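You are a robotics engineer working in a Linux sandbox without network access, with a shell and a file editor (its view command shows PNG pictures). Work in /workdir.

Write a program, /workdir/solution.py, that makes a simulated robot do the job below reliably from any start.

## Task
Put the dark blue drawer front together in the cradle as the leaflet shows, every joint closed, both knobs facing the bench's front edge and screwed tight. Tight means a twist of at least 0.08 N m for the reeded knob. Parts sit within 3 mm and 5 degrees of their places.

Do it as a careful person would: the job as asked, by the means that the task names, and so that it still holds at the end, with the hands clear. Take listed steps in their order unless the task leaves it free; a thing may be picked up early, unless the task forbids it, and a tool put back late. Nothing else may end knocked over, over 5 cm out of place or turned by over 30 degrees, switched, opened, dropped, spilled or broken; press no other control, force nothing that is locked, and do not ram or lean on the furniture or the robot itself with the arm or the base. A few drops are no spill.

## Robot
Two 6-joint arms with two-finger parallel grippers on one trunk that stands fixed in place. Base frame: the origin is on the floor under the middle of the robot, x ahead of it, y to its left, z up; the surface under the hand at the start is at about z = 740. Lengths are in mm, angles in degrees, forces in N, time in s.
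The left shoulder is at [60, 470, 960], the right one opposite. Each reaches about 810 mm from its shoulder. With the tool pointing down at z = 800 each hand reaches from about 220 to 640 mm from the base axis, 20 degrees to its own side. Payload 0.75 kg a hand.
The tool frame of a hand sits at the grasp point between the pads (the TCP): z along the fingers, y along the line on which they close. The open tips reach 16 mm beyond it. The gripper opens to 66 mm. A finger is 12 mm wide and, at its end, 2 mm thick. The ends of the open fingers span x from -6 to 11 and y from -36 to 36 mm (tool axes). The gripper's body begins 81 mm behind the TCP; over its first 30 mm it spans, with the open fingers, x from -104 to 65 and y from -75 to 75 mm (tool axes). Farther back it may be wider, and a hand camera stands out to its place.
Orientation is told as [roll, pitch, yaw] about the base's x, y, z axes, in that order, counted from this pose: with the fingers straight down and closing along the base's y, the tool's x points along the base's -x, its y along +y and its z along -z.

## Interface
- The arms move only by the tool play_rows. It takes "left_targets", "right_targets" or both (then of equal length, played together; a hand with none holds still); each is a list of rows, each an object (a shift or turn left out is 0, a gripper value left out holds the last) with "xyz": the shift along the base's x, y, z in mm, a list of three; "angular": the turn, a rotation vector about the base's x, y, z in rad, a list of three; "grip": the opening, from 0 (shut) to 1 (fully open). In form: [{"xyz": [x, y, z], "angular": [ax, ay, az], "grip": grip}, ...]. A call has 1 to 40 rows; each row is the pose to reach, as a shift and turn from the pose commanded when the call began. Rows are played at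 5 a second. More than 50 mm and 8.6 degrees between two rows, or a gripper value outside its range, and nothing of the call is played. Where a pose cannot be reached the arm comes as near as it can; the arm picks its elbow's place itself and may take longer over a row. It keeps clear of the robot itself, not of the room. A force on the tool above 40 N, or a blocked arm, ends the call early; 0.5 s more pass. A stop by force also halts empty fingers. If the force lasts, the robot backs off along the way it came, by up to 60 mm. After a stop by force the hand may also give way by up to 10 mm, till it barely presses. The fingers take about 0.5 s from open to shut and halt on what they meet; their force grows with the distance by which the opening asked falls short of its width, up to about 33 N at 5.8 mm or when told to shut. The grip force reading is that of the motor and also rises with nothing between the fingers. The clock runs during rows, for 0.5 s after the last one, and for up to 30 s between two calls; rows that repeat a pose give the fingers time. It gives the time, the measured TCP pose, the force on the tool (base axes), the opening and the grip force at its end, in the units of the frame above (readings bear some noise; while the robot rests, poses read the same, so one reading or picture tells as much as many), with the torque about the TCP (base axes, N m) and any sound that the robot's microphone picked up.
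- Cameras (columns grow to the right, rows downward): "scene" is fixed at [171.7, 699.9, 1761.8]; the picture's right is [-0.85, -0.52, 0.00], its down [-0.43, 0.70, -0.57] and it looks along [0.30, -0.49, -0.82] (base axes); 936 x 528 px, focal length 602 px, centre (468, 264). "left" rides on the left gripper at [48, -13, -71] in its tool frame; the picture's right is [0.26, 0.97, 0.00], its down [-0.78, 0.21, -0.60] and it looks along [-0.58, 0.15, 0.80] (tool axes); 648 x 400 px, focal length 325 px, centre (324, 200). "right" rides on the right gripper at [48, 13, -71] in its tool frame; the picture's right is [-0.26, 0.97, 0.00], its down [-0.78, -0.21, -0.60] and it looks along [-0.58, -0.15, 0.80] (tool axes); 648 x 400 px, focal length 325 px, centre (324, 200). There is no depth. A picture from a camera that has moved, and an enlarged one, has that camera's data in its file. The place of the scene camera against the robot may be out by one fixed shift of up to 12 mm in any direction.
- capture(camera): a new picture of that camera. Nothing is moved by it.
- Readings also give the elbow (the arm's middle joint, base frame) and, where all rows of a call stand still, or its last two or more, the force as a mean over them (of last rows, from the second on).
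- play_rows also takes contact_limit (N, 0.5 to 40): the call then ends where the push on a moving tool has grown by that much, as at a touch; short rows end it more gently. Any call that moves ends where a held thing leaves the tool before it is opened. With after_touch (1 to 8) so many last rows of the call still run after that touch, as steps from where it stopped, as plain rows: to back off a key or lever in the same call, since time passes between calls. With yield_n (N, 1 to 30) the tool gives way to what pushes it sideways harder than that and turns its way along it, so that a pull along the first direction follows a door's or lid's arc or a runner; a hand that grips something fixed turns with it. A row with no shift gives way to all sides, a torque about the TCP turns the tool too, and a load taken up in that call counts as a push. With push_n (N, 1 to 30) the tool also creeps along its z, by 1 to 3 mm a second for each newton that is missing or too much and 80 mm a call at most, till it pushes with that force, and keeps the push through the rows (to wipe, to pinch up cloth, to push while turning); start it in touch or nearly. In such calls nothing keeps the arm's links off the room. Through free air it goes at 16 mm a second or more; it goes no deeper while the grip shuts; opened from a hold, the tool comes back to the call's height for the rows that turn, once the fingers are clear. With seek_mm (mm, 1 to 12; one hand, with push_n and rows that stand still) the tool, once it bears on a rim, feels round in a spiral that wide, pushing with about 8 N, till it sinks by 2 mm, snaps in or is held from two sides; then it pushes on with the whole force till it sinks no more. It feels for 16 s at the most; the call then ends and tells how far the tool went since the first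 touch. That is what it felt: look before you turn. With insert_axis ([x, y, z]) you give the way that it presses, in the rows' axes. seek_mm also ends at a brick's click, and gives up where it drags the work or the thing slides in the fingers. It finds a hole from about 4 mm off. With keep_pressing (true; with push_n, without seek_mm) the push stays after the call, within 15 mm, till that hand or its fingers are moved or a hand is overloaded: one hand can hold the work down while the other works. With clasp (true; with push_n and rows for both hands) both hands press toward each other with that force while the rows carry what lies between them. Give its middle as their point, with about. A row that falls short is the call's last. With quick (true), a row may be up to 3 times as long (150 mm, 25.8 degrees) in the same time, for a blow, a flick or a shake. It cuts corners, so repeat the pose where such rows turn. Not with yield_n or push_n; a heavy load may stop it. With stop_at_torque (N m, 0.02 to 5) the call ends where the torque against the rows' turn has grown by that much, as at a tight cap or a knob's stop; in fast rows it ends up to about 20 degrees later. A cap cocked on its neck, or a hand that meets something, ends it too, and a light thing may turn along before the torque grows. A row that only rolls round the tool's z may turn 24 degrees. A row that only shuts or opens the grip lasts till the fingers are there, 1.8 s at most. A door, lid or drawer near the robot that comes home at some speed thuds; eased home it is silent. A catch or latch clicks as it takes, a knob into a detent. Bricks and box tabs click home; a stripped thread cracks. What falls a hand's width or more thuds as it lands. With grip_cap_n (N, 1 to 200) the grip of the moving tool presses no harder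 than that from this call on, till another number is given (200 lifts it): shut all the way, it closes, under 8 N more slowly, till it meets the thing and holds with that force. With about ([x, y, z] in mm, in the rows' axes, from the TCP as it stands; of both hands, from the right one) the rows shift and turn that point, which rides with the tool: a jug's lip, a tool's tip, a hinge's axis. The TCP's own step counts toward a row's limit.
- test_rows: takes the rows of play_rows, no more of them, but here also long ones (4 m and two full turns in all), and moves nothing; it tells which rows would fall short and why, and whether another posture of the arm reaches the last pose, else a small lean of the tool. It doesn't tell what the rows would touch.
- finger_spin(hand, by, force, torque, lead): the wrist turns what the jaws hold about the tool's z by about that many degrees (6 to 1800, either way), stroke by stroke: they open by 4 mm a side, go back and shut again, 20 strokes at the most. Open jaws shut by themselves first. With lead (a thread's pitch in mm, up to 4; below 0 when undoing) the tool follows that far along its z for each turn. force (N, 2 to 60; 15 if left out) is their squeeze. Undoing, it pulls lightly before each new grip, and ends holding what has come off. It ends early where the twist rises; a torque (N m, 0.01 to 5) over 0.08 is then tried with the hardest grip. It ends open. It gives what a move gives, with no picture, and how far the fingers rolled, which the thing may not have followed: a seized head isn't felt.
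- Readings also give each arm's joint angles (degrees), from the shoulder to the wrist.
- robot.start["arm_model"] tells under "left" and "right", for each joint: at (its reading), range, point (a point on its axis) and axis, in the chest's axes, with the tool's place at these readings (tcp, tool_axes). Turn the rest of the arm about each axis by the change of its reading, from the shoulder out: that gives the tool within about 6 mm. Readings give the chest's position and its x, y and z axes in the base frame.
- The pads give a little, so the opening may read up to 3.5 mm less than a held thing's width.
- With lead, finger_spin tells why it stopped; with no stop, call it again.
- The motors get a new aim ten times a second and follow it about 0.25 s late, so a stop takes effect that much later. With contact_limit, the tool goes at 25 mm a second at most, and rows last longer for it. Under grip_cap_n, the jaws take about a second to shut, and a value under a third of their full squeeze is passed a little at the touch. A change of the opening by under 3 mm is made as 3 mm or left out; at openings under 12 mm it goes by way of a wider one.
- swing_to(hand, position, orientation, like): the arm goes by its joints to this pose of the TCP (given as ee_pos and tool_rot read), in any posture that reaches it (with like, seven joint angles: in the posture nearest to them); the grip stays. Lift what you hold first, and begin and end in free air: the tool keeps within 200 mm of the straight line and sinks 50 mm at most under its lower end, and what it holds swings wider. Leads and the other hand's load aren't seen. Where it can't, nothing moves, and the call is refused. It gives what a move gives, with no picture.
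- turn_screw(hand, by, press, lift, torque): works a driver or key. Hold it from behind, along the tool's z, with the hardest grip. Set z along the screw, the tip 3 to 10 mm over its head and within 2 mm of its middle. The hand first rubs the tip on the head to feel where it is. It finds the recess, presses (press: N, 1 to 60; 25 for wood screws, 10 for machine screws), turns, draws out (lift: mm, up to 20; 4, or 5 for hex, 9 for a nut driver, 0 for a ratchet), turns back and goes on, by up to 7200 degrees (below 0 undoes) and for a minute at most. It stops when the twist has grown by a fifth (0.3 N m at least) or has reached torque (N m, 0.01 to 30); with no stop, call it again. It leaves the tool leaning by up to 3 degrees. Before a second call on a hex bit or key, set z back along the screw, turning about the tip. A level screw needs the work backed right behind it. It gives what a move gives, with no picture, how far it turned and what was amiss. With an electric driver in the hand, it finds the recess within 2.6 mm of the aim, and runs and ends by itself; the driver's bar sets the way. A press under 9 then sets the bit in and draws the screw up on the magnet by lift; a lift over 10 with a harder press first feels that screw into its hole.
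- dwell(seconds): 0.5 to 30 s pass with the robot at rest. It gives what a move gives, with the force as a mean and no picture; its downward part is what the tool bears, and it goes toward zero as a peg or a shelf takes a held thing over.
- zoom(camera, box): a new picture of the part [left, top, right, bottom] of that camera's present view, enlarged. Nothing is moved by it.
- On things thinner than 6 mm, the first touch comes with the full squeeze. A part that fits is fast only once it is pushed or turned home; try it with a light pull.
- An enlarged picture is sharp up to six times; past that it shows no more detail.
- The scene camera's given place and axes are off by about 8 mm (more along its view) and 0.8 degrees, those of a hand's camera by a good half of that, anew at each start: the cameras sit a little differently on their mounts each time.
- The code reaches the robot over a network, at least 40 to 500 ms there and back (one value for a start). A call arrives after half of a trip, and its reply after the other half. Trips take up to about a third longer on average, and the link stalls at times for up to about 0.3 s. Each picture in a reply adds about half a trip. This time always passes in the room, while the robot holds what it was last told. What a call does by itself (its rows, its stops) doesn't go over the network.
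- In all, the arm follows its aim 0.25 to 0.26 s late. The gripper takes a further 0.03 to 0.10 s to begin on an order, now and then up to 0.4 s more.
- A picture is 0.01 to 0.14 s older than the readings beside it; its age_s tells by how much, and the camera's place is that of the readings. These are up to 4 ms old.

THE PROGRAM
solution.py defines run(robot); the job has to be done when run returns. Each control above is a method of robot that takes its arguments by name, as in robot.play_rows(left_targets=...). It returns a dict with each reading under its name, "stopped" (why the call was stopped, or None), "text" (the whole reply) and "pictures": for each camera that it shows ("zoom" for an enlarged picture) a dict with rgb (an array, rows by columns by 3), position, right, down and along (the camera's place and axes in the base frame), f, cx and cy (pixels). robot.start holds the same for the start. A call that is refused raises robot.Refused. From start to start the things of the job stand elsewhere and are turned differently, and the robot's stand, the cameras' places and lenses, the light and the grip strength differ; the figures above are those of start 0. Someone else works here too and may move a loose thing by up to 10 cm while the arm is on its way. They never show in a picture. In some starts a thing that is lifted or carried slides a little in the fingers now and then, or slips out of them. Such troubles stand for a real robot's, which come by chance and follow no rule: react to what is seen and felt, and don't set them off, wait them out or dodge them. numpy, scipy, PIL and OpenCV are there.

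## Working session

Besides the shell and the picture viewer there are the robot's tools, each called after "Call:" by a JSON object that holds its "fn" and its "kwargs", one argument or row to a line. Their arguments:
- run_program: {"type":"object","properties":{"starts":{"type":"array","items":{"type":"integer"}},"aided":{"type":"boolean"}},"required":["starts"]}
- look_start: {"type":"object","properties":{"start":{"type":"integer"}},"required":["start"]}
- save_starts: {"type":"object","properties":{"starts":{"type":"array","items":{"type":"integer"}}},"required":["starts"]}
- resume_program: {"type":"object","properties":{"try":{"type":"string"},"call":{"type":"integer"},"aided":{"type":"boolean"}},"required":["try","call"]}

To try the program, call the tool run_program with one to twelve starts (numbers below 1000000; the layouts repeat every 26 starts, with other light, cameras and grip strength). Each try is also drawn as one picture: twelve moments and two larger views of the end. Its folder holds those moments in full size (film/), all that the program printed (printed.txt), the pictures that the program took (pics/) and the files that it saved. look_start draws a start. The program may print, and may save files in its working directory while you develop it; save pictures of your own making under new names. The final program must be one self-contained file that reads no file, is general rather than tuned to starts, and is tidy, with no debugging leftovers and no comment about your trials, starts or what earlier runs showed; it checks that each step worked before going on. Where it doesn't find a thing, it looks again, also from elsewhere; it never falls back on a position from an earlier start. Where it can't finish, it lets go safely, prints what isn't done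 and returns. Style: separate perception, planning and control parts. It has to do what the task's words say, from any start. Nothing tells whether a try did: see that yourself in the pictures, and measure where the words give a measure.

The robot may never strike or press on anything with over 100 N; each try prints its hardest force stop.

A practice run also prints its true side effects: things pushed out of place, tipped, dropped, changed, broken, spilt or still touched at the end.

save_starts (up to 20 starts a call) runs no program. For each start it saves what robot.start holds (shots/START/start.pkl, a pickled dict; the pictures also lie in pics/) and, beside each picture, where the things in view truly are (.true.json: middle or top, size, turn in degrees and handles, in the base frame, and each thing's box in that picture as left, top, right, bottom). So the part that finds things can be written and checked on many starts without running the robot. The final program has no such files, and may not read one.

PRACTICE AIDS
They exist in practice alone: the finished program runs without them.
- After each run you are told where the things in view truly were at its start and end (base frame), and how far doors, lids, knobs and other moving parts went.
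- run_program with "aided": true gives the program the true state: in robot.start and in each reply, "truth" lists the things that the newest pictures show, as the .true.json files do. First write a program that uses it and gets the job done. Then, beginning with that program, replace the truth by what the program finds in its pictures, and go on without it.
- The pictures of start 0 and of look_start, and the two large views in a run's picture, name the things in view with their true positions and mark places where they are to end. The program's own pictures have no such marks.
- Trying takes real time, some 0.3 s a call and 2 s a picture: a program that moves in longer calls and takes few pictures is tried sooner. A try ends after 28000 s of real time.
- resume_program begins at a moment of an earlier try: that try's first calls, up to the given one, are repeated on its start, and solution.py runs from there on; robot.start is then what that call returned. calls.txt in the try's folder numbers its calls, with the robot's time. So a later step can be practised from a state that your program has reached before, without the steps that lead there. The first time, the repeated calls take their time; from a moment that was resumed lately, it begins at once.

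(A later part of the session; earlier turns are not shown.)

Call:
{"fn": "run_program", "kwargs": {
  "starts": [156,158,161,162,164,166,169,171,173,174,176,179],
  "aided": false
}}

```text
start 156: the program ran to its end; ended at 1031 s after 803 calls; force stops 0; side effects: none; picture: runs/032_start156/film.png
truly, at the start (base frame, mm): frame rail middle [394.0, 100.0, 762.0], turned -88.0 degrees; frame rail middle [310.0, 102.0, 750.0], turned -88.0 degrees; frame stile middle [320.0, 384.0, 750.0], turned 2.0 degrees; frame muntin middle [412.0, 423.0, 750.0], turned 5.0 degrees; frame stile middle [496.0, 386.0, 750.0], turned 1.0 degrees; infill panel middle [569.0, -10.0, 756.0], turned 87.0 degrees; infill panel middle [391.0, -352.0, 750.0], turned 55.0 degrees; reeded knob middle [557.0, 390.0, 754.0], turned 169.0 degrees; reeded knob middle [459.0, -139.0, 754.0], turned -161.0 degrees
truly, at the end (base frame, mm): frame rail middle [472.0, 91.0, 774.0], turned -90.0 degrees; frame rail middle [472.0, 91.0, 920.0], turned -90.0 degrees; frame stile middle [472.0, -66.0, 847.0], turned 90.0 degrees; frame muntin middle [472.0, 91.0, 847.0], turned -90.0 degrees; frame stile middle [472.0, 249.0, 847.0], turned -90.0 degrees; infill panel middle [466.0, 171.0, 846.0], turned 90.0 degrees; infill panel middle [466.0, 13.0, 846.0], turned -90.0 degrees; reeded knob middle [453.0, 171.0, 846.0], turned 90.0 degrees; reeded knob middle [453.0, 13.0, 846.0], turned -90.0 degrees
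The drawer front is done.

start 158: the program ran to its end; ended at 1149 s after 773 calls; force stops 0; side effects: none; picture: runs/032_start158/film.png
truly, at the start (base frame, mm): frame rail middle [382.0, -8.0, 762.0], turned -89.0 degrees; frame rail middle [317.0, -34.0, 750.0], turned -92.0 degrees; frame stile middle [338.0, 314.0, 750.0], turned 5.0 degrees; frame muntin middle [424.0, 291.0, 750.0], turned -13.0 degrees; frame stile middle [557.0, 335.0, 750.0], turned 19.0 degrees; infill panel middle [375.0, -377.0, 760.0], turned 165.0 degrees; infill panel middle [525.0, -5.0, 760.0], turned 149.0 degrees; reeded knob middle [422.0, 434.0, 754.0], turned 113.0 degrees; reeded knob middle [535.0, -439.0, 754.0], turned -22.0 degrees
truly, at the end (base frame, mm): frame rail middle [471.0, -11.0, 774.0], turned -90.0 degrees; frame rail middle [472.0, -11.0, 920.0], turned -90.0 degrees; frame stile middle [472.0, -169.0, 847.0], turned 90.0 degrees; frame muntin middle [472.0, -11.0, 847.0], turned -90.0 degrees; frame stile middle [472.0, 146.0, 847.0], turned -90.0 degrees; infill panel middle [466.0, -90.0, 846.0], turned 90.0 degrees; infill panel middle [466.0, 68.0, 846.0], turned -90.0 degrees; reeded knob middle [453.0, 68.0, 846.0], turned 90.0 degrees; reeded knob middle [453.0, -90.0, 846.0], turned -90.0 degrees
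The drawer front is done.

start 161: the program ran to its end; ended at 1054 s after 738 calls; force stops 0; side effects: none; picture: runs/032_start161/film.png
truly, at the start (base frame, mm): frame rail middle [387.0, 127.0, 762.0], turned -90.0 degrees; frame rail middle [327.0, 61.0, 750.0], turned -90.0 degrees; frame stile middle [330.0, 422.0, 750.0], turned 10.0 degrees; frame muntin middle [447.0, 431.0, 750.0], turned 1.0 degrees; frame stile middle [562.0, 423.0, 750.0], turned -2.0 degrees; infill panel middle [565.0, 64.0, 757.0], turned 128.0 degrees; infill panel middle [542.0, -154.0, 763.0], turned -147.0 degrees; reeded knob middle [372.0, 553.0, 754.0], turned 70.0 degrees; reeded knob middle [579.0, -326.0, 754.0], turned 107.0 degrees
truly, at the end (base frame, mm): frame rail middle [472.0, 91.0, 774.0], turned -90.0 degrees; frame rail middle [472.0, 92.0, 920.0], turned -90.0 degrees; frame stile middle [472.0, 249.0, 847.0], turned -90.0 degrees; frame muntin middle [472.0, 91.0, 847.0], turned -90.0 degrees; frame stile middle [472.0, -66.0, 847.0], turned 90.0 degrees; infill panel middle [466.0, 170.0, 846.0], turned 90.0 degrees; infill panel middle [466.0, 13.0, 846.0], turned -90.0 degrees; reeded knob middle [453.0, 170.0, 846.0], turned -90.0 degrees; reeded knob middle [453.0, 13.0, 846.0], turned -90.0 degrees
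The drawer front is done.

start 162: the program ran to its end; ended at 1175 s after 691 calls; force stops 0; side effects: none; picture: runs/032_start162/film.png
truly, at the start (base frame, mm): frame rail middle [417.0, 91.0, 762.0], turned -91.0 degrees; frame rail middle [340.0, 168.0, 750.0], turned -96.0 degrees; frame stile middle [331.0, 477.0, 750.0], turned 8.0 degrees; frame muntin middle [415.0, 498.0, 750.0], turned 10.0 degrees; frame stile middle [548.0, 370.0, 750.0], turned 13.0 degrees; infill panel middle [455.0, -197.0, 764.0], turned -103.0 degrees; infill panel middle [586.0, 33.0, 750.0], turned 100.0 degrees; reeded knob middle [438.0, 632.0, 754.0], turned -72.0 degrees; reeded knob middle [602.0, -216.0, 754.0], turned -175.0 degrees; leaflet middle [778.0, 504.0, 873.0], turned -90.0 degrees
truly, at the end (base frame, mm): frame rail middle [471.0, 139.0, 774.0], turned -90.0 degrees; frame rail middle [472.0, 139.0, 920.0], turned -90.0 degrees; frame stile middle [472.0, 296.0, 847.0], turned -90.0 degrees; frame muntin middle [472.0, 139.0, 847.0], turned -90.0 degrees; frame stile middle [472.0, -19.0, 847.0], turned 90.0 degrees; infill panel middle [465.0, 59.0, 846.0], turned 90.0 degrees; infill panel middle [465.0, 217.0, 846.0], turned -90.0 degrees; reeded knob middle [453.0, 217.0, 846.0], turned 91.0 degrees; reeded knob middle [453.0, 59.0, 846.0], turned -90.0 degrees
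The drawer front is done.

start 164: the program ran to its end; ended at 1107 s after 738 calls; force stops 0; side effects: none; picture: runs/032_start164/film.png
truly, at the start (base frame, mm): frame rail middle [388.0, -31.0, 762.0], turned -93.0 degrees; frame rail middle [325.0, -77.0, 750.0], turned -88.0 degrees; frame stile middle [330.0, 246.0, 750.0], turned -6.0 degrees; frame muntin middle [457.0, 278.0, 750.0], turned -8.0 degrees; frame stile middle [587.0, 265.0, 750.0], turned 14.0 degrees; infill panel middle [365.0, -363.0, 764.0], turned -90.0 degrees; infill panel middle [570.0, -53.0, 757.0], turned -121.0 degrees; reeded knob middle [319.0, 354.0, 754.0], turned -75.0 degrees; reeded knob middle [445.0, -565.0, 754.0], turned -58.0 degrees
truly, at the end (base frame, mm): frame rail middle [472.0, -59.0, 774.0], turned -90.0 degrees; frame rail middle [472.0, -59.0, 920.0], turned -90.0 degrees; frame stile middle [471.0, -216.0, 847.0], turned 90.0 degrees; frame muntin middle [472.0, -59.0, 847.0], turned -90.0 degrees; frame stile middle [472.0, 99.0, 847.0], turned -90.0 degrees; infill panel middle [465.0, -137.0, 846.0], turned -90.0 degrees; infill panel middle [466.0, 21.0, 846.0], turned -90.0 degrees; reeded knob middle [453.0, 21.0, 846.0], turned -90.0 degrees; reeded knob middle [453.0, -137.0, 846.0], turned -90.0 degrees
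Setback: the rail isn't where it should be
The drawer front is done.

start 166: the program ran to its end; ended at 1154 s after 775 calls; force stops 0; side effects: none; picture: runs/032_start166/film.png
truly, at the start (base frame, mm): frame rail middle [398.0, 28.0, 762.0], turned -91.0 degrees; frame rail middle [320.0, 26.0, 750.0], turned -86.0 degrees; frame stile middle [312.0, 314.0, 750.0], turned 5.0 degrees; frame muntin middle [397.0, 296.0, 750.0], turned -10.0 degrees; frame stile middle [521.0, 290.0, 750.0], turned 19.0 degrees; infill panel middle [365.0, -313.0, 764.0], turned -90.0 degrees; infill panel middle [565.0, -81.0, 757.0], turned -49.0 degrees; reeded knob middle [466.0, 447.0, 754.0], turned -78.0 degrees; reeded knob middle [346.0, -447.0, 754.0], turned 9.0 degrees
truly, at the end (base frame, mm): frame rail middle [472.0, -11.0, 774.0], turned -90.0 degrees; frame rail middle [472.0, -11.0, 920.0], turned -90.0 degrees; frame stile middle [472.0, -169.0, 847.0], turned 90.0 degrees; frame muntin middle [472.0, -11.0, 847.0], turned 90.0 degrees; frame stile middle [472.0, 147.0, 847.0], turned -90.0 degrees; infill panel middle [466.0, -90.0, 846.0], turned -90.0 degrees; infill panel middle [466.0, 67.0, 846.0], turned 90.0 degrees; reeded knob middle [453.0, 67.0, 846.0], turned -90.0 degrees; reeded knob middle [453.0, -90.0, 846.0], turned 90.0 degrees
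Setback: the rail isn't where it should be
Setback: the upright isn't where it should be
Setback: the knob isn't where it should be
The drawer front is done.

start 169: the program ran to its end; ended at 936 s after 667 calls; force stops 0; side effects: none; picture: runs/032_start169/film.png
truly, at the start (base frame, mm): frame rail middle [399.0, -107.0, 762.0], turned -89.0 degrees; frame rail middle [315.0, -156.0, 750.0], turned -92.0 degrees; frame stile middle [334.0, 197.0, 750.0], turned 3.0 degrees; frame muntin middle [403.0, 238.0, 750.0], turned 0.0 degrees; frame stile middle [515.0, 206.0, 750.0], turned -16.0 degrees; infill panel middle [476.0, -563.0, 750.0], turned 161.0 degrees; infill panel middle [572.0, -278.0, 756.0], turned 80.0 degrees; reeded knob middle [472.0, 333.0, 754.0], turned 50.0 degrees; reeded knob middle [446.0, -351.0, 754.0], turned 110.0 degrees; leaflet middle [711.0, 207.0, 873.0], turned -99.0 degrees
truly, at the end (base frame, mm): frame rail middle [472.0, -109.0, 774.0], turned -90.0 degrees; frame rail middle [472.0, -109.0, 920.0], turned -90.0 degrees; frame stile middle [471.0, -266.0, 847.0], turned 90.0 degrees; frame muntin middle [472.0, -109.0, 847.0], turned 90.0 degrees; frame stile middle [472.0, 49.0, 847.0], turned -90.0 degrees; infill panel middle [465.0, -187.0, 846.0], turned -90.0 degrees; infill panel middle [466.0, -30.0, 846.0], turned 90.0 degrees; reeded knob middle [453.0, -30.0, 846.0], turned -90.0 degrees; reeded knob middle [453.0, -187.0, 846.0], turned -90.0 degrees
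The drawer front is done.

start 171: the program ran to its end; ended at 1031 s after 733 calls; force stops 0; side effects: none; picture: runs/032_start171/film.png
truly, at the start (base frame, mm): frame rail middle [384.0, 45.0, 762.0], turned -91.0 degrees; frame rail middle [327.0, 87.0, 750.0], turned -91.0 degrees; frame stile middle [314.0, 416.0, 750.0], turned 3.0 degrees; frame muntin middle [397.0, 408.0, 750.0], turned -2.0 degrees; frame stile middle [481.0, 432.0, 750.0], turned -9.0 degrees; infill panel middle [612.0, -183.0, 757.0], turned 12.0 degrees; infill panel middle [599.0, 39.0, 750.0], turned -83.0 degrees; reeded knob middle [461.0, 557.0, 754.0], turned 83.0 degrees; reeded knob middle [354.0, -406.0, 754.0], turned 179.0 degrees; leaflet middle [695.0, 476.0, 873.0], turned -108.0 degrees
truly, at the end (base frame, mm): frame rail middle [471.0, 91.0, 774.0], turned -90.0 degrees; frame rail middle [472.0, 91.0, 920.0], turned -90.0 degrees; frame stile middle [472.0, 249.0, 847.0], turned -90.0 degrees; frame muntin middle [472.0, 91.0, 847.0], turned 90.0 degrees; frame stile middle [472.0, -66.0, 847.0], turned 90.0 degrees; infill panel middle [466.0, 12.0, 846.0], turned 90.0 degrees; infill panel middle [466.0, 170.0, 846.0], turned -90.0 degrees; reeded knob middle [453.0, 170.0, 846.0], turned -90.0 degrees; reeded knob middle [453.0, 12.0, 846.0], turned -90.0 degrees; leaflet middle [695.0, 476.0, 873.0], turned -108.0 degrees
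Setback: the upright isn't where it should be
Setback: the upright isn't where it should be
The drawer front is done.

start 173: the program ran to its end; ended at 1123 s after 772 calls; force stops 0; side effects: none; picture: runs/032_start173/film.png
truly, at the start (base frame, mm): frame rail middle [600.0, 159.0, 762.0], turned 74.0 degrees; frame rail middle [365.0, 112.0, 750.0], turned -95.0 degrees; frame stile middle [320.0, 387.0, 750.0], turned 0.0 degrees; frame muntin middle [393.0, 400.0, 750.0], turned -7.0 degrees; frame stile middle [522.0, 445.0, 750.0], turned 6.0 degrees; infill panel middle [354.0, -201.0, 764.0], turned 10.0 degrees; infill panel middle [592.0, -159.0, 758.0], turned 104.0 degrees; reeded knob middle [439.0, 533.0, 754.0], turned -100.0 degrees; reeded knob middle [402.0, -359.0, 754.0], turned -5.0 degrees
truly, at the end (base frame, mm): frame rail middle [471.0, 91.0, 774.0], turned 90.0 degrees; frame rail middle [472.0, 91.0, 920.0], turned -90.0 degrees; frame stile middle [472.0, -66.0, 847.0], turned 90.0 degrees; frame muntin middle [472.0, 91.0, 847.0], turned 90.0 degrees; frame stile middle [472.0, 249.0, 847.0], turned -90.0 degrees; infill panel middle [466.0, 13.0, 846.0], turned -90.0 degrees; infill panel middle [466.0, 170.0, 846.0], turned 90.0 degrees; reeded knob middle [453.0, 170.0, 846.0], turned -89.0 degrees; reeded knob middle [453.0, 13.0, 846.0], turned 90.0 degrees
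Setback: the panel isn't where it should be
Setback: the panel isn't where it should be
Setback: the panel isn't where it should be
Setback: the panel isn't where it should be
The drawer front is done.

start 174: the program ran to its end; ended at 1079 s after 744 calls; force stops 0; side effects: none; picture: runs/032_start174/film.png
truly, at the start (base frame, mm): frame rail middle [389.0, 127.0, 762.0], turned -90.0 degrees; frame rail middle [320.0, 106.0, 750.0], turned -93.0 degrees; frame stile middle [307.0, 418.0, 750.0], turned 0.0 degrees; frame muntin middle [391.0, 420.0, 750.0], turned 10.0 degrees; frame stile middle [491.0, 388.0, 750.0], turned -1.0 degrees; infill panel middle [460.0, -204.0, 764.0], turned 4.0 degrees; infill panel middle [615.0, 53.0, 750.0], turned 130.0 degrees; reeded knob middle [322.0, 531.0, 754.0], turned 39.0 degrees; reeded knob middle [331.0, -314.0, 754.0], turned -2.0 degrees; leaflet middle [674.0, 399.0, 873.0], turned -100.0 degrees
truly, at the end (base frame, mm): frame rail middle [471.0, 91.0, 774.0], turned -90.0 degrees; frame rail middle [472.0, 92.0, 920.0], turned -90.0 degrees; frame stile middle [472.0, -66.0, 847.0], turned 90.0 degrees; frame muntin middle [472.0, 91.0, 847.0], turned 90.0 degrees; frame stile middle [471.0, 249.0, 847.0], turned -90.0 degrees; infill panel middle [465.0, 14.0, 846.0], turned 90.0 degrees; infill panel middle [465.0, 169.0, 846.0], turned 90.0 degrees; reeded knob middle [453.0, 169.0, 846.0], turned 90.0 degrees; reeded knob middle [453.0, 14.0, 846.0], turned -90.0 degrees; leaflet middle [674.0, 399.0, 873.0], turned -100.0 degrees
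Setback: the panel isn't where it should be
The drawer front is done.

start 176: the program ran to its end; ended at 1090 s after 798 calls; force stops 0; side effects: none; picture: runs/032_start176/film.png
truly, at the start (base frame, mm): frame rail middle [394.0, -3.0, 762.0], turned -91.0 degrees; frame rail middle [324.0, 2.0, 750.0], turned -94.0 degrees; frame stile middle [318.0, 274.0, 750.0], turned 3.0 degrees; frame muntin middle [416.0, 267.0, 750.0], turned 1.0 degrees; frame stile middle [507.0, 285.0, 750.0], turned 6.0 degrees; infill panel middle [365.0, -313.0, 764.0], turned -90.0 degrees; infill panel middle [462.0, -470.0, 750.0], turned -22.0 degrees; reeded knob middle [511.0, 437.0, 754.0], turned -14.0 degrees; reeded knob middle [587.0, -122.0, 754.0], turned 123.0 degrees; leaflet middle [653.0, 363.0, 873.0], turned -90.0 degrees
truly, at the end (base frame, mm): frame rail middle [472.0, -11.0, 774.0], turned -90.0 degrees; frame rail middle [472.0, -11.0, 920.0], turned -90.0 degrees; frame stile middle [472.0, 146.0, 847.0], turned -90.0 degrees; frame muntin middle [472.0, -11.0, 847.0], turned -90.0 degrees; frame stile middle [472.0, -169.0, 847.0], turned 90.0 degrees; infill panel middle [466.0, -91.0, 846.0], turned -90.0 degrees; infill panel middle [466.0, 68.0, 846.0], turned -90.0 degrees; reeded knob middle [453.0, 68.0, 846.0], turned 89.0 degrees; reeded knob middle [453.0, -91.0, 846.0], turned 90.0 degrees; leaflet middle [653.0, 363.0, 873.0], turned -90.0 degrees
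The drawer front is done.

start 179: the program ran to its end; ended at 814 s after 354 calls; force stops 0; side effects: none; picture: runs/032_start179/film.png
truly, at the start (base frame, mm): frame rail middle [411.0, -13.0, 762.0], turned -90.0 degrees; frame rail middle [336.0, 0.0, 750.0], turned -89.0 degrees; frame stile middle [322.0, 303.0, 750.0], turned 4.0 degrees; frame muntin middle [428.0, 277.0, 750.0], turned -4.0 degrees; frame stile middle [533.0, 311.0, 750.0], turned 0.0 degrees; infill panel middle [353.0, -293.0, 764.0], turned 12.0 degrees; infill panel middle [533.0, -38.0, 759.0], turned -96.0 degrees; reeded knob middle [393.0, 507.0, 754.0], turned -58.0 degrees
truly, at the end (base frame, mm): frame rail middle [472.0, -10.0, 774.0], turned -90.0 degrees; frame rail middle [336.0, 0.0, 750.0], turned -89.0 degrees; frame stile middle [322.0, 303.0, 750.0], turned 4.0 degrees; frame muntin middle [428.0, 277.0, 750.0], turned -4.0 degrees; frame stile middle [472.0, 147.0, 847.0], turned -90.0 degrees; infill panel middle [353.0, -293.0, 764.0], turned 12.0 degrees; infill panel middle [450.0, -558.0, 750.0], turned 112.0 degrees; reeded knob middle [393.0, 507.0, 754.0], turned -58.0 degrees; reeded knob middle [511.0, -404.0, 754.0], turned 102.0 degrees
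Setback: the left stile isn't home
Setback: the left stile isn't home
Setback: not found: upright
Setback: not found: upright
Setback: not found: upright
Setback: not found: upright
Setback: not found: upright
Not done: bottom rail, left stile, right stile, muntin, left panel, right panel, top rail, left knob, right knob
```

```bash
cd /workdir && cut -c1-260 runs/032_start179/log.txt | head -150
```

```text
[11 12] survey tied 8 of 8 pa8[ 354 -292  758] mu22[529 316 748] cr32[471  -7 740] kn36[386 513 740] kn40[ 514 -401  739] ra42[334   1 750] pa52[533 -38 749] mu59[424 281 749] ra75[409 -11 763] mu81[316 306 750] [] 16s
[13 33]     look upright 81 d2.3/0.3 91/99 53/62 53/62   
[15 36]     look rail 42 d1.9/0.4 101/111 107/107   
[16 38] checkpoint
[16 38] PICK panel 52 right w5 at[-23.  -2.  -2.] z[0.9 0.3 0.3] x[ 0.5 -0.6 -0.6] cost 7.0 q [40. 53. 53.  7. 53. -1.] None
[18 43]     look panel 52 d1.4/1.0 45/49 63/65   
[20 45]     look panel 52 d0.5/0.2 21/25 68/70   
[24 50]     look panel 52 d2.3/0.7 9/21 56/56   
[24 50]   held w5 at[-23.  -2.  -1.] z[0.9 0.3 0.3] x[ 0.5 -0.6 -0.6] width 3.7
[24 50] LAY panel 52 [ 455.6 -556.6  744. ] cost 0.9
[27 61]     look panel 52 d0.8/0.2 0/0 52/53   
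[29 64]     look panel 52 d0.2/0.1 0/0 62/62   
[34 70]     look panel 52 d0.0/0.6 0/0 64/65   
[35 71] checkpoint
[35 71] PICK rail 75 right w20 at[  0. -32.  12.] z[ 0.   0.3 -1. ] x[0.  1.  0.3] cost 1.2 q [ 46.  40.  77.  12.  52. 129.] bottom rail
[37 79]     look rail 75 d1.6/0.2 138/142 89/91   
[39 80]     look rail 75 d0.1/0.0 126/132 47/48   
[43 86]     look rail 75 d0.2/0.3 93/95 36/36   
[43 86]   held w20 at[ -0. -31.  13.] z[ 0.   0.3 -1. ] x[-0.   1.   0.3] width 19.2
[43 86] INSERT bottom rail right cost 0.4 q [ 42.  50.  53.  12.  67. 128.]
[45 88]     look rail 75 d0.0/0.0 61/65 36/36   
[49 94]     look rail 75 d2.5/1.7 234/247 131/139   
[49 94]     lift 34.1..35.0 aside 3.4 [-0.9  3.  34.6] rot [0.1 1.5 0.1] lean -0.0 F [1. 1. 2.]
[54 100]     settle [-0.6  2.9  9. ] [-0.7 -0.5 -3.5] [-0.9  0.1  0.9] [1.6 0.2 1.1] [-1.  -1.2 -1.6] [-0.3  0.9  1.2] F [-15. -13.  -0.]
[56 100]     look rail 75 d0.5/1.7 192/211 138/145   
[56 100]     lift 25.9..28.1 aside 2.1 [ 0.3  1.4 27. ] rot [ 0.3 -1.6 -0.2] lean -0.0 F [-15. -13.  -0.]
[59 104]     settle [-0.1  1.3  1.3] [0.7 1.4 1.4] [-0.5 -0.1 -2.2] [-0.3  0.2  1.2] F [ 6.  5. -6.]
[61 104]     look rail 75 d0.2/0.2 220/230 94/104 94/103   
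[61 104]     lift 26.8..27.5 aside 0.7 [-0.3  0.5 27.1] rot [-0.1  0.2  0. ] lean -0.0 F [ 6.  5. -6.]
[61 104]   STEP bottom rail 22 [0. 0. 0.]
[62 106]     lift 16.3..18.2 aside 1.4 [ 1.2 -0.5 17.2] rot [ 0.3 -0.1  0. ] lean -0.0 F [4. 3. 2.]
[64 106]     look rail 75 d2.4/3.7 214/220 84/122 104/131   
[64 106]     lift 14.3..18.4 aside 2.4 [-0.1 -1.9 16.3] rot [0.4 3.6 0. ] lean -0.0 F [4. 3. 2.]
[64 106]   PUSH bottom rail 5
[64 106]     lift 14.3..18.4 aside 2.4 [-0.1 -1.9 16.3] rot [0.4 3.6 0. ] lean -0.0 F [4. 3. 2.]
[65 109]     lift -0.2..0.7 aside 1.6 [-1.1 -0.7  0.2] rot [-0.1  0.4  0.1] lean -0.0 F [14. 12. -4.]
[67 109]     look rail 75 d0.8/0.3 192/197 104/107   
[67 109]     lift 0.5..1.9 aside 1.4 [-1.2  0.1  1.2] rot [0.2 0.6 0. ] lean -0.0 F [14. 12. -4.]
[73 116]     settle [-1.2  0.1  1. ] [-1.3  0.4  0.6] [-1.4  0.4  0.7] [-1.4  0.3  0.6] [-1.4  0.4  0.6] [-1.4  0.4  0.6] F [-18. -14.   4.]
[75 116]     look rail 75 d0.5/0.4 180/187 104/107   
[80 121]     look rail 75 d0.9/0.1 261/272 95/95   
[80 121]     lift -0.2..0.2 aside 0.9 [0.6 0.7 0. ] rot [0.1 0.1 0. ] lean -0.0 F 
[81 123] checkpoint
[81 123] PICK upright 22 left w45 at[-7.  0. -8.] z[0.9 0.  0.5] x[-0.5  0.   0.9] cost 0.3 q [ 6. 38. 89. 33. 54. 77.] left stile
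[83 135]     look upright 22 d0.8/0.4 41/41 76/78   
[85 137]     look upright 22 d1.0/0.2 25/26 96/96   
[90 143]     look upright 22 d0.7/0.8 38/39 78/78   
[90 143]   held w45 at[-8. -1. -8.] z[0.9 0.  0.4] x[-0.4 -0.   0.9] width 44.0
[90 143] INSERT left stile left cost 0.0 q [ 55.  24. 110. -94.  47. 128.]
[92 151]     look upright 22 d0.1/0.5 0/0 69/70   
[96 159]     look upright 22 d0.2/0.1 104/149 111/114   
[96 159]     lift 31.3..31.6 aside 0.7 [-1.3 -0.4 31.4] rot [-0.1 -1.4 -0. ] lean 1.7 F [-5.  4.  2.]
[99 161]     look upright 22 d0.1/0.1 94/146 103/105   
[99 161]     lift 23.8..23.9 aside 0.2 [-0.7 -0.  23.8] rot [-0.  -0.7  0.2] lean 2.4 F [-6.  8.  2.]
[99 161]   STEP left stile 20.0 [0. 0. 0.]
[100 163]     lift 18.4..18.8 aside 2.8 [ 0.7 -1.7 18.6] rot [-0.6 -0.3 -0.3] lean 2.4 F [-3.  4.  3.]
[101 165]     lift 12.5..13.1 aside 2.7 [-1.1 -0.2 12.8] rot [-1.1  0.8  0.4] lean 2.4 F [ 3. -4.  6.]
[103 165]     look upright 22 d0.1/0.0 107/146 91/91   
[103 165]     lift 12.8..13.6 aside 4.0 [-4.6 -0.9 13.2] rot [-1.2 -1.2  0.4] lean 4.3 F [ 3. -4.  6.]
[108 170]     settle [ 2.8 -0.8  0.2] [-0.4 -1.1 -0. ] [-0.7 -1.5  0.1] [-0.4 -1.3  0.4] [-0.4 -1.1  0.4] [-0.4 -1.   0.4] F [ 1. -6. -2.]
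[110 170]     look upright 22 d0.1/0.1 99/137 93/94   
[110 170]     lift 13.1..14.2 aside 4.0 [-12.3  -1.2  13.1] rot [-0.3 -7.2 -0.1] lean 7.1 F [ 1. -6. -2.]
[115 176]     settle [-0.4 -1.2  0.5] [-0.3 -1.2  0.7] [-0.  -1.3  0.7] [ 0.1 -1.3  0.6] [-0.2 -1.3  0.6] [-0.3 -1.2  0.6] F [ 3. -6. -5.]
[117 176]     look upright 22 d0.1/0.1 90/138 91/94   
[117 176]     lift 13.1..14.4 aside 3.7 [-13.2  -1.2  13.1] rot [-0.3 -8.1 -0.2] lean 7.9 F [ 3. -6. -5.]
[122 182]     settle [-0.  -1.2  0.5] [-1.  -0.9  0.7] [-0.5 -1.5  1. ] [ 0.3 -1.   1.2] [ 0.4 -1.   1.2] [ 0.3 -1.1  1.1] F [-0. -5.  3.]
[124 182]     look upright 22 d0.1/0.3 107/141 92/95   
[124 182]     lift 13.7..15.0 aside 3.9 [-13.3  -1.5  13.7] rot [-0.5 -8.3 -0.1] lean 7.9 F [-0. -5.  3.]
[129 187]     settle [-0.  -1.4  1.1] [-0.2 -1.6  1. ] [-0.1 -1.7  0.9] [-0.1 -1.3  0.9] [-0.4 -1.6  0.8] [ 0.1 -1.4  0.1] F [-5. -3.  3.]
[131 187]     look upright 22 d0.1/0.4 92/138 92/94   
[131 187]     lift 12.9..14.3 aside 3.8 [-13.4  -1.5  12.9] rot [-0.5 -8.5 -0.3] lean 8.2 F [-5. -3.  3.]
[134 191]     settle [ 0.4 -1.4  0.4] [ 0.4 -0.4  0.8] [-0.2 -1.   0.9] [ 0.1 -1.2  0.5] F [ 1. -9.  5.]
[136 191]     look upright 22 d0.4/0.9 104/140 113/120 111/119   
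[136 191]     lift 12.4..13.9 aside 3.9 [-14.   -1.2  12.3] rot [-0.7 -8.9 -0.2] lean 8.2 F [ 1. -9.  5.]
[141 197]     settle [-0.5 -1.2 -0.2] [-1.2 -1.1  0.4] [-0.3 -1.6  1.2] [-0.2 -1.7  1.1] [-0.3 -1.2  1. ] [-0.3 -0.5  0.9] F [-6. -1.  3.]
[143 197]     look upright 22 d0.1/0.7 91/139 90/93   
[143 197]     lift 13.4..15.2 aside 5.3 [-16.3  -0.9  13.3] rot [-1.1 -9.6 -0.3] lean 9.5 F [-6. -1.  3.]
[143 197]   STEP left stile 10.0 [0. 0. 0.]
[144 199]     lift 8.7..10.2 aside 2.5 [-14.8  -1.6   8.3] rot [  0.2 -10.5   0. ] lean 9.5 F [-6.  0.  6.]
[145 200]     lift 1.1..2.5 aside 5.1 [-15.9  -0.8   0.9] rot [-0.4 -9.1  0.4] lean 9.5 F [  6. -11.   6.]
[147 200]     look upright 22 d0.1/1.6 85/131 84/87 111/118   
[147 200]     lift 1.3..3.2 aside 3.8 [-15.4  -1.1   1.1] rot [ -1.1 -10.3   0.3] lean 9.3 F [  6. -11.   6.]
[147 200]   PUSH left stile 5
[147 200]     lift 1.3..3.2 aside 3.8 [-15.4  -1.1   1.1] rot [ -1.1 -10.3   0.3] lean 9.3 F [  6. -11.   6.]
[148 202]     lift -0.1..1.4 aside 5.3 [-16.   -1.4  -0.2] rot [-0.5 -9.2  0.3] lean 9.3 F [ 5. -8. 10.]
[150 202]     look upright 22 d0.0/2.1 89/132 108/112   
[150 202]     lift 0.3..2.2 aside 3.5 [-15.9  -1.6  -0. ] rot [ -0.8 -11.2   0.2] lean 9.1 F [ 5. -8. 10.]
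[155 208]     look upright 22 d10.5/7.1 116/129 36/71 70/71   
[155 208]     lift -1.2..-0.0 aside 2.6 [-10.3  -1.4  -1.1] rot [-0.3 -7.1  0.6] lean 6.9 F 
[155 208] SETBACK Setback("the left stile isn't home") ['fill', 'deliver', 'insert', 'fit', 'check_home']
[156 210] checkpoint
[156 210] RESEAT left stile
[160 215]     look upright 22 d0.9/0.4 138/147 86/87   
[163 217]     look upright 22 d0.2/0.1 130/139 95/99   
[168 222]     look upright 22 d0.9/0.1 144/154 107/107   
[168 222]     lift -0.2..1.1 aside 2.3 [-11.2  -1.3  -0.3] rot [-0.4 -8.2  1.1] lean 7.9 F [-0.  1.  0.]
[168 222]   PUSH left stile 5
[168 222]     lift -0.2..1.1 aside 2.3 [-11.2  -1.3  -0.3] rot [-0.4 -8.2  1.1] lean 7.9 F [-0.  1.  0.]
[169 224]     lift -1.2..0.1 aside 3.7 [-12.5  -1.2  -1.2] rot [-0.7 -7.7  0.2] lean 7.9 F [ 7. -7. 12.]
[171 224]     look upright 22 d0.1/1.4 142/158 98/100   
[171 224]     lift -0.9..0.5 aside 2.1 [-11.8  -1.1  -1. ] rot [-0.4 -8.6  0.6] lean 7.4 F [ 7. -7. 12.]
[176 229]     look upright 22 d11.8/8.1 121/133 36/97 85/88   
[176 229]     lift -0.7..0.4 aside 2.3 [-11.7  -1.4  -0.9] rot [ 0.1 -8.1 -0.2] lean 8.0 F 
[176 229] SETBACK Setback("the left stile isn't home") ['reseat', 'fit', 'check_home']
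[177 232] checkpoint
[192 259] survey tied 8 of 8 pa8[ 356 -288  757] cr32[472  -3 740] kn36[384 515 740] kn40[ 516 -397  739] ra42[334   5 750] pa52[ 458 -553  741] mu59[424 284 749] st81[316 309 750] ra175[471  -4 774] ['upright'] 25s
[202 296] survey tied 14 of 14 pa8[ 355 -288  757] cr32[471  -3 740] kn36[384 516 740] kn40[ 516 -397  739] ra42[333   5 750] pa52[ 457 -552  741] mu59[423 284 748] st81[315 309 750] ra175[471  -4 774] ['upright'] 53s
[212 345] survey tied 20 of 20 pa8[ 355 -289  757] cr32[471  -4 740] kn36[384 515 740] kn40[ 516 -398  739] ra42[334   4 750] pa52[ 457 -553  741] mu59[424 283 748] st81[316 308 750] ra175[470  -4 775] ['upright'] 23s
[212 345] SETBACK Setback('not found: upright') ['take_stock', 'survey']
[213 371] checkpoint
[227 388] survey tied 8 of 8 pa8[ 356 -288  757] cr32[470  -2 740] kn36[382 516 740] kn40[ 516 -396  739] ra42[333   5 750] pa52[ 459 -552  741] mu59[422 284 748] st81[314 309 750] ra175[470  -2 774] ['upright'] 13s
[237 413] survey tied 14 of 14 pa8[ 356 -287  756] cr32[470  -2 740] kn36[382 518 740] kn40[ 517 -396  739] ra42[333   6 750] pa52[ 459 -551  741] mu59[422 285 748] st81[314 310 750] ra175[470  -2 774] ['upright'] 14s
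[247 446] survey tied 20 of 20 pa8[ 357 -285  757] cr32[470   0 740] kn36[380 519 741] kn40[ 518 -393  739] ra42[333   8 750] pa52[ 460 -549  741] mu59[421 287 748] st81[313 312 750] ra175[470   0 774] ['upright'] 21s
[247 446] SETBACK Setback('not found: upright') ['take_stock', 'survey']
[248 470] checkpoint
[262 487] survey tied 8 of 8 pa8[ 357 -283  757] cr32[470   3 740] kn36[380 522 741] kn40[ 518 -390  739] ra42[333  10 750] pa52[ 461 -547  741] mu59[421 289 748] st81[313 314 750] ra175[470   3 774] ['upright'] 12s
[272 511] survey tied 14 of 14 pa8[ 358 -284  757] cr32[472   2 740] kn36[383 521 741] kn40[ 519 -392  739] ra42[335   9 750] pa52[ 461 -547  741] mu59[424 289 748] st81[316 313 750] ra175[472   2 774] ['upright'] 16s
[282 545] survey tied 20 of 20 pa8[ 358 -284  757] cr32[472   2 740] kn36[381 521 741] kn40[ 520 -392  739] ra42[335   9 750] pa52[ 462 -547  741] mu59[423 289 748] st81[315 313 750] ra175[472   2 774] ['upright'] 23s
[282 545] SETBACK Setback('not found: upright') ['take_stock', 'survey']
[283 571] checkpoint
[297 588] survey tied 8 of 8 pa8[ 359 -283  757] cr32[472   3 740] kn36[380 522 741] kn40[ 520 -390  739] ra42[335  10 750] pa52[ 463 -546  740] mu59[422 290 748] st81[314 314 750] ra175[472   3 774] ['upright'] 11s
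[307 611] survey tied 14 of 14 pa8[ 358 -283  757] cr32[472   3 740] kn36[381 522 741] kn40[ 519 -390  739] ra42[335  10 750] pa52[ 462 -546  741] mu59[423 289 748] st81[314 314 750] ra175[472   3 774] ['upright'] 15s
[317 645] survey tied 20 of 20 pa8[ 360 -283  757] cr32[473   3 740] kn36[383 522 741] kn40[ 521 -391  739] ra42[336  10 750] pa52[ 463 -547  741] mu59[424 290 748] st81[316 314 750] ra175[473   3 774] ['upright'] 21s
[317 645] SETBACK Setback('not found: upright') ['take_stock', 'survey']
[318 669] checkpoint
[332 686] survey tied 8 of 8 pa8[ 360 -283  757] cr32[473   3 740] kn36[383 522 741] kn40[ 521 -390  739] ra42[336  10 750] pa52[ 464 -547  740] mu59[424 289 748] st81[316 314 750] ra175[473   3 774] ['upright'] 38s
[342 729] survey tied 14 of 14 pa8[ 358 -283  756] cr32[470   3 740] kn36[378 522 740] kn40[ 520 -390  739] ra42[333  10 749] pa52[ 463 -546  741] mu59[420 290 747] st81[312 314 750] ra175[470   3 773] ['upright'] 51s
[352 777] survey tied 20 of 20 pa8[ 358 -284  757] cr32[471   3 740] kn36[379 521 740] kn40[ 520 -391  738] ra42[334   9 749] pa52[ 462 -547  741] mu59[421 289 748] st81[313 313 750] ra175[471   2 774] ['upright'] 71s
[352 777] SETBACK Setback('not found: upright') ['take_stock', 'survey']
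[354 814] END Not done: bottom rail, left stile, right stile, muntin, left panel, right panel, top rail, left knob, right knob
```

View /workdir/runs/032_start179/film.png

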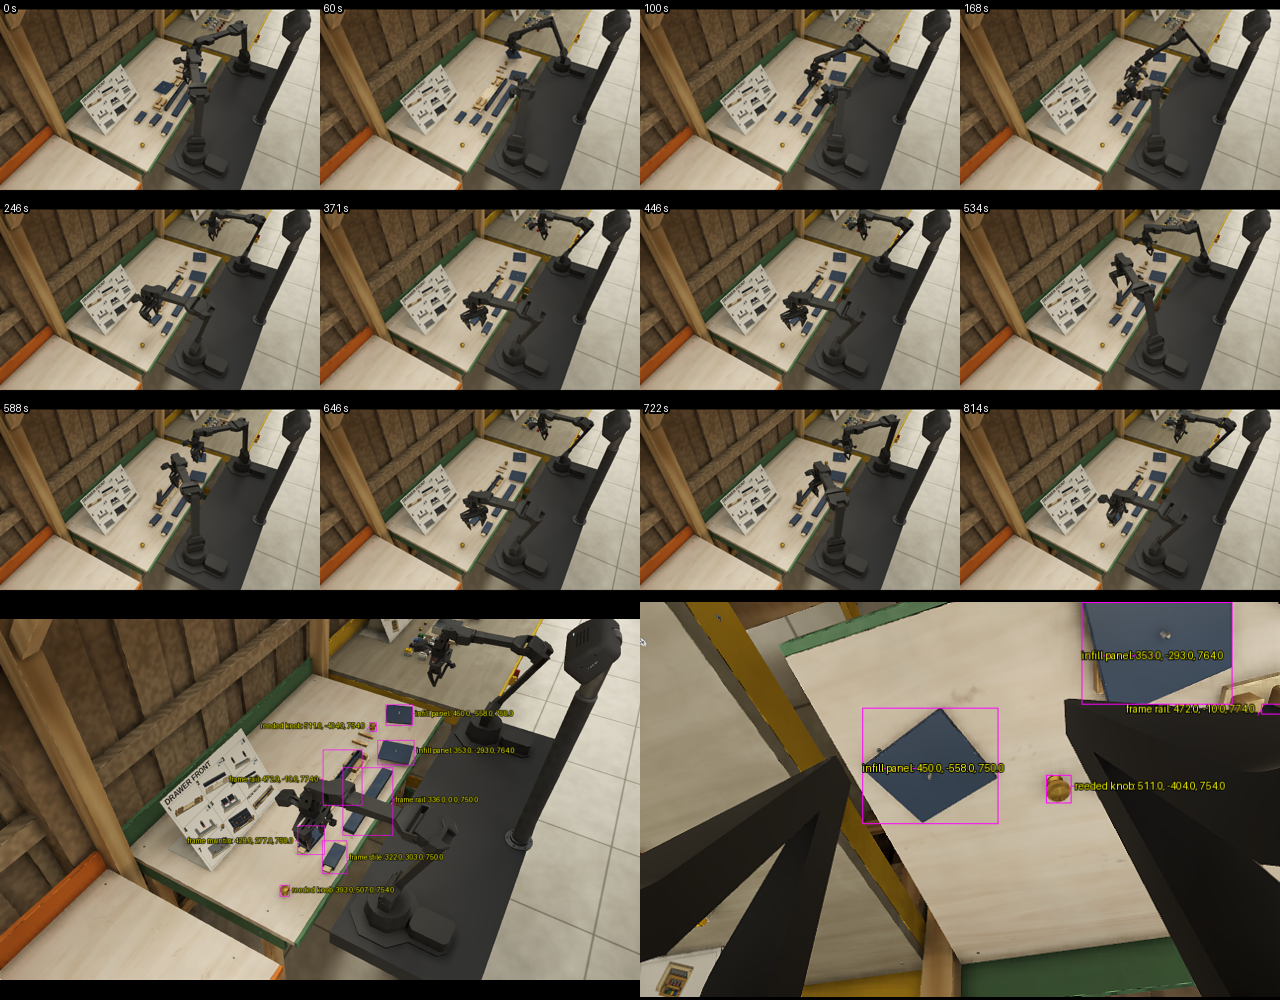

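```bash
cd /workdir/runs/032_start179 && python3 ../../mont.py /tmp/a.png 1 1.2 look0080.jpg look0096.jpg look0110.jpg look0155.jpg && sed -n 260,490p ../../dev/f_scene.py
```

```text
        normal, along = (side * EZ, 130 * EY) if thing.family == "rail" else (side * EY, 40 * EZ)
        return normal, 22.5 * normal + np.arange(-8, 9)[:, None, None] * EX + np.linspace(-1, 1, 15)[:, None] * along

    def read_grooves(self, view, thing):
        """Notes for each narrow face that the view shows well whether it has the dark stripe of a groove."""
        T, camera = self.pose(thing), self.belief.pose(view.camera)
        placed = [(self.belief.pose(frame), shape) for frame, shape in self.bodies() + view.bodies]
        for side in (-1, 1):
            normal, points = self.narrow_face(thing, side)
            pixels, depth = view.picture.pixels(camera, apply(T, points))
            lips = pixels[[0, -1]].reshape(-1, 2)
            met = first_hits(camera[:3, 3], view.picture.rays(camera, lips), placed)[0]
            shown = ((np.abs(met - depth[[0, -1]].ravel()) < 2) & view.picture.shows(lips, 2)).reshape(2, -1).all(0)
            sight = apply(inverse(T), camera[:3, 3]) - points[8]
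            shown &= np.abs(sight[:, 0]) < 1.6 * sight @ normal
            shown &= np.linalg.norm(pixels[0] - pixels[-1], axis=1) > 11
            if shown.sum() >= 4:
                profile = view.picture.read(pixels[:, shown])[..., 0].mean(1)
                dip = min(profile[k] / min(profile[1:k].max(), profile[k + 1:-1].max()) for k in range(4, 13))
                thing.grooves.setdefault(side, []).append(dip)

    def grooved(self, thing, side):
        """Whether a narrow face has a groove; None if that isn't known."""
        dip = np.median(thing.grooves.get(side, [0.6]))
        return None if 0.5 < dip < 0.7 else bool(dip < 0.6)

    def identify(self):
        """Settles each rail's and upright's kind and which way round it lies; returns the faces still to be seen."""
        unseen = []
        for thing in self.loose("rail") + self.loose("upright"):
            faces = {side: self.grooved(thing, side) for side in (-1, 1)}
            kinds = [t.kind for t in self.things if t.family == "upright" and t is not thing and t.identified]
            one_groove = thing.family == "rail" or MUNTIN in kinds or False in faces.values()
            if thing.identified:
                continue
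            if thing.family == "upright" and (all(faces.values()) or kinds.count(STILE) == 2):
                thing.kind, thing.identified = MUNTIN, True
            elif one_groove and faces[-1] != faces[1]:
                thing.kind, thing.identified = RAIL if thing.family == "rail" else STILE, True
                if faces[-1] or faces[1] is False:
                    self.belief.turn(thing.name, HALF_TURN_X)
            else:
                unseen += [(thing, side) for side in (-1, 1) if faces[side] is None or faces[-1] is faces[1] is False]
                continue
            return self.identify()
        return unseen

    # Finding things

    def bench_map(self, views):
        sights = []
        for view in views:
            camera = self.belief.pose(view.camera)
            placed = [(self.belief.pose(frame), shape) for frame, shape in view.bodies + self.bodies()
                      if shape is not BENCH_TOP and shape is not CRADLE.shape]
            sights.append((view.picture, camera, silhouette(view.picture, camera, placed)))
        return BenchMap(sights)

    def relax(self, share):
        """Forgets a share of what is known of the cameras and of where things are."""
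        for hand in SIDE:
            self.belief.loosen(hand, share * ToolFrame.ERRORS)
        self.belief.loosen("scene camera", share * self.SCENE_CAMERA)
        for thing in self.things:
            if thing.frame.parent is None:
                self.belief.loosen(thing.name, share * self._rest_doubt(thing.family, self.pose(thing), 5, 12))

    def align(self, view):
        """Corrects a camera's pose by the things known so far; False if it belies them, None if it shows too little."""
        fit = self.fit([view], self.things)
        found, expected = fit.total()
        if found < max(0.65 * expected, 25):
            return None if expected < 40 else False
        fit.accept()
        self.relax(0.1)
        return True

    def survey(self, views):
        """Finds what is missing; returns the views that agree. In an empty scene each camera leads till all do."""
        if self.things:
            return self._take_in(views, "scene")
        start, results = self.belief.state(), []
        for lead in ("scene", *SIDE):
            self.things = []
            self.belief.restore(start)
            tied = self._take_in(views if lead == "scene" else views[::-1], lead)
            totals = [self.fit([view], self.things, False).total() for view in views]
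            agreement = min((found / expected for found, expected in totals if expected > 120), default=0)
            results.append((agreement - 0.03 * len(self.missing()), tied, self.things, self.belief.state()))
            if agreement > 0.85:
                break
        _, tied, self.things, state = max(results, key=lambda result: result[0])
        self.belief.restore(state)
        return tied

    def _take_in(self, views, lead):
        """Takes in each view once known things tie it to the others, or else on trust, the lead camera's first."""
        tied, rest = [], sorted(views, key=lambda view: view.camera.name != lead + " camera")
        while rest:
            verdicts = {view: self.align(view) for view in rest}
            blank = [view for view in rest if verdicts[view] is None]
            fresh = [view for view in rest if verdicts[view]] or blank[:1 if self.missing() else None]
            if not fresh:
                break
            tied, rest = tied + fresh, [view for view in rest if view not in fresh]
            self._refit(tied)
            self.discover(tied if self.things else fresh)
        self._refit(tied)
        if self.missing():
            self.discover(tied, thorough=True)
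            self._refit(tied)
        self._review(tied)
        return tied

    def start_over(self):
        """Forgets the loose things, an empty cradle, and what they have taught about the cameras."""
        for thing in self.loose():
            self.remove(thing)
        if self.things == [self.cradle]:
            self.remove(self.cradle)
        self.relax(1.0)

    def _review(self, views):
        """Seeks anew each part that the views bear out poorly; it stays as it was unless it then fits better."""
        fit = self.fit(views, self.things, False)
        for thing in [thing for thing in self.things if thing.kind is not CRADLE and not thing.holder]:
            share, count = fit.support(thing.frame)
            enough = 0.4 if thing.placed else self.PROOF[thing.family] + 0.25
            if thing in self.things and count > 10 and share < enough:
                things, state = list(self.things), self.belief.state()
                self.remove(thing)
                self._refit(views)
                self.discover(views, thorough=thing.placed or thing.family in self.fallen)
                again = self._refit(views)
                shares = [again.support(t.frame)[0] for t in self.loose(thing.family) if t not in things]
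                if max(shares, default=0) < share + 0.05:
                    self.things = things
                    self.belief.restore(state)

    def _refit(self, views):
        """Fits everything anew to some views, and forgets the loose things that they don't bear out."""
        self.relax(0.5 * bool(self.things))
        fit = self.fit(views, self.things, False)
        wide = Fit(self.belief, fit.views, fit.wanted).reach_out().run(False)
        fit = max(fit, wide, key=lambda fit: fit.total()[0])
        fit.accept()
        for thing in self.loose():
            share, count = fit.support(thing.frame)
            belied = share < self.PROOF[thing.family] + 0.05 and count > 8
            if belied or not self._on_bench(thing.kind, self.pose(thing)):
                self.remove(thing)
        return fit

    def discover(self, views, thorough=False):
        """Looks for all missing things in some views, the large ones first; if thorough, also for tumbled ones."""
        for family in self.missing():
            while family in self.missing():
                best = (self.PROOF[family], None)
                for kind, T, slant in self._candidates(self.bench_map(views), family, thorough):
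                    for turn in (0, np.pi / 2) if kind is PANEL else (0,):
                        tried = self._try(views, family, kind, T @ pose(rot_x(turn)), slant)
                        best = max(best, tried, key=lambda result: result[0])
                    if best[0] > 0.93:
                        break
                if best[1] is None:
                    break
                self._adopt(views[0].camera, family, *best[1:])

    def _candidates(self, bench, family, thorough):
        """Kinds and poses that a missing thing may have, the likeliest first, each with the doubt of its slant."""
        matches = sorted(((score, pattern.kind, T) for pattern in PATTERNS[family]
                          for score, T in bench.match(pattern, 3) if score > pattern.least),
                         key=lambda match: -match[0])
        yield from ((kind, T, 0) for _, kind, T in matches)
        for slant in [1] * (family == "knob" and family in self.fallen) + [5] * (thorough and family != "cradle"):
            yield from ((kind, there, slant) for _, kind, T in matches[:3] for there in tumbled(kind, T))

    @staticmethod
    def _rest_doubt(family, T, turn, shift, slant=0):
        tilt, up = np.maximum({"panel": (5, 6), "cradle": (0.02, 0.05)}.get(family, (0.5, 0.5)), slant)
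        return spread((tilt, tilt, turn), (shift, shift, up), T[:3, :3].T)

    def _try(self, views, family, kind, T, slant):
        """How well a thing fits the views when it lies about like this: a score, its kind, pose and doubt."""
        before = self.belief.state()
        self.belief.cov *= 0.02
        turn = 10 if kind is KNOB else 2.5 + slant / 2
        thing = self.add(family, kind, T, self._rest_doubt(family, T, turn, 3.5 + slant / 3, slant))
        fit = self.fit(views, [thing]).run(False)
        fit.accept()
        share, count = fit.support(thing.frame)
        T, doubt = self.pose(thing), np.linalg.cholesky(self.belief.doubt(thing.frame))
        self.things.remove(thing)
        self.belief.restore(before)
        score = share * count / (count + 2) - 0.03 * np.sqrt(slant)
        possible = self._on_bench(kind, T) and (kind is CRADLE or not self._occupied(kind, T))
        return score * possible, kind, T, doubt

    def _adopt(self, camera, family, kind, T, doubt):
        """Takes in a new thing, whose pose is known as that camera sees it."""
        thing = self.add(family, kind, T, self._rest_doubt(family, T, 15, 80))
        thing.placed = kind is CRADLE
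        self.belief.observe(thing.frame, camera, inverse(self.belief.pose(camera)) @ T,
                            np.c_[2 * doubt, spread((3, 3, 0), (0, 0, 30), T[:3, :3].T)])
        self._lay_flat(thing)

    @staticmethod
    def _on_bench(kind, T):
        return apply(T, kind.probes)[:, 0].mean() > BENCH_FRONT - 3

    def _occupied(self, kind, T):
        """Whether a part at this pose would have its core in another one, or reach well into the cradle."""
        def inside(points, thing, blocks, depth):
            points = apply(inverse(self.pose(thing)) @ T, points)
            return any((np.abs(points - centre) < half - depth).all(1).any() for centre, half in blocks)

        core = (kind.probes + kind.blocks[0][0]) / 2
        return any(inside(kind.probes, thing, CRADLE.blocks, 5) if thing.kind is CRADLE
                   else inside(core, thing, thing.kind.blocks[:1], 0) for thing in self.things)

    def _lay_flat(self, thing):
        """Takes a part that lies nearly flat on the bench to lie exactly so."""
        T = self.pose(thing)
        up = np.round(T[2, :3])
        if T[2, :3] @ up > np.cos(1.5 * DEG) and np.abs(up).sum() == 1:
            flat = pose(rotation(cross(T[:3, :3] @ up, EZ)) @ T[:3, :3], T[:3, 3])
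            height = apply(flat, thing.kind.probes)[:, 2].min() - BENCH_Z
            if abs(height) < 2.5:
                self.belief.observe(thing.frame, None, shifted(flat, -height * EZ),
                                    spread((0.2, 0.2, 40), (50, 50, 0.3), T[:3, :3].T))
```

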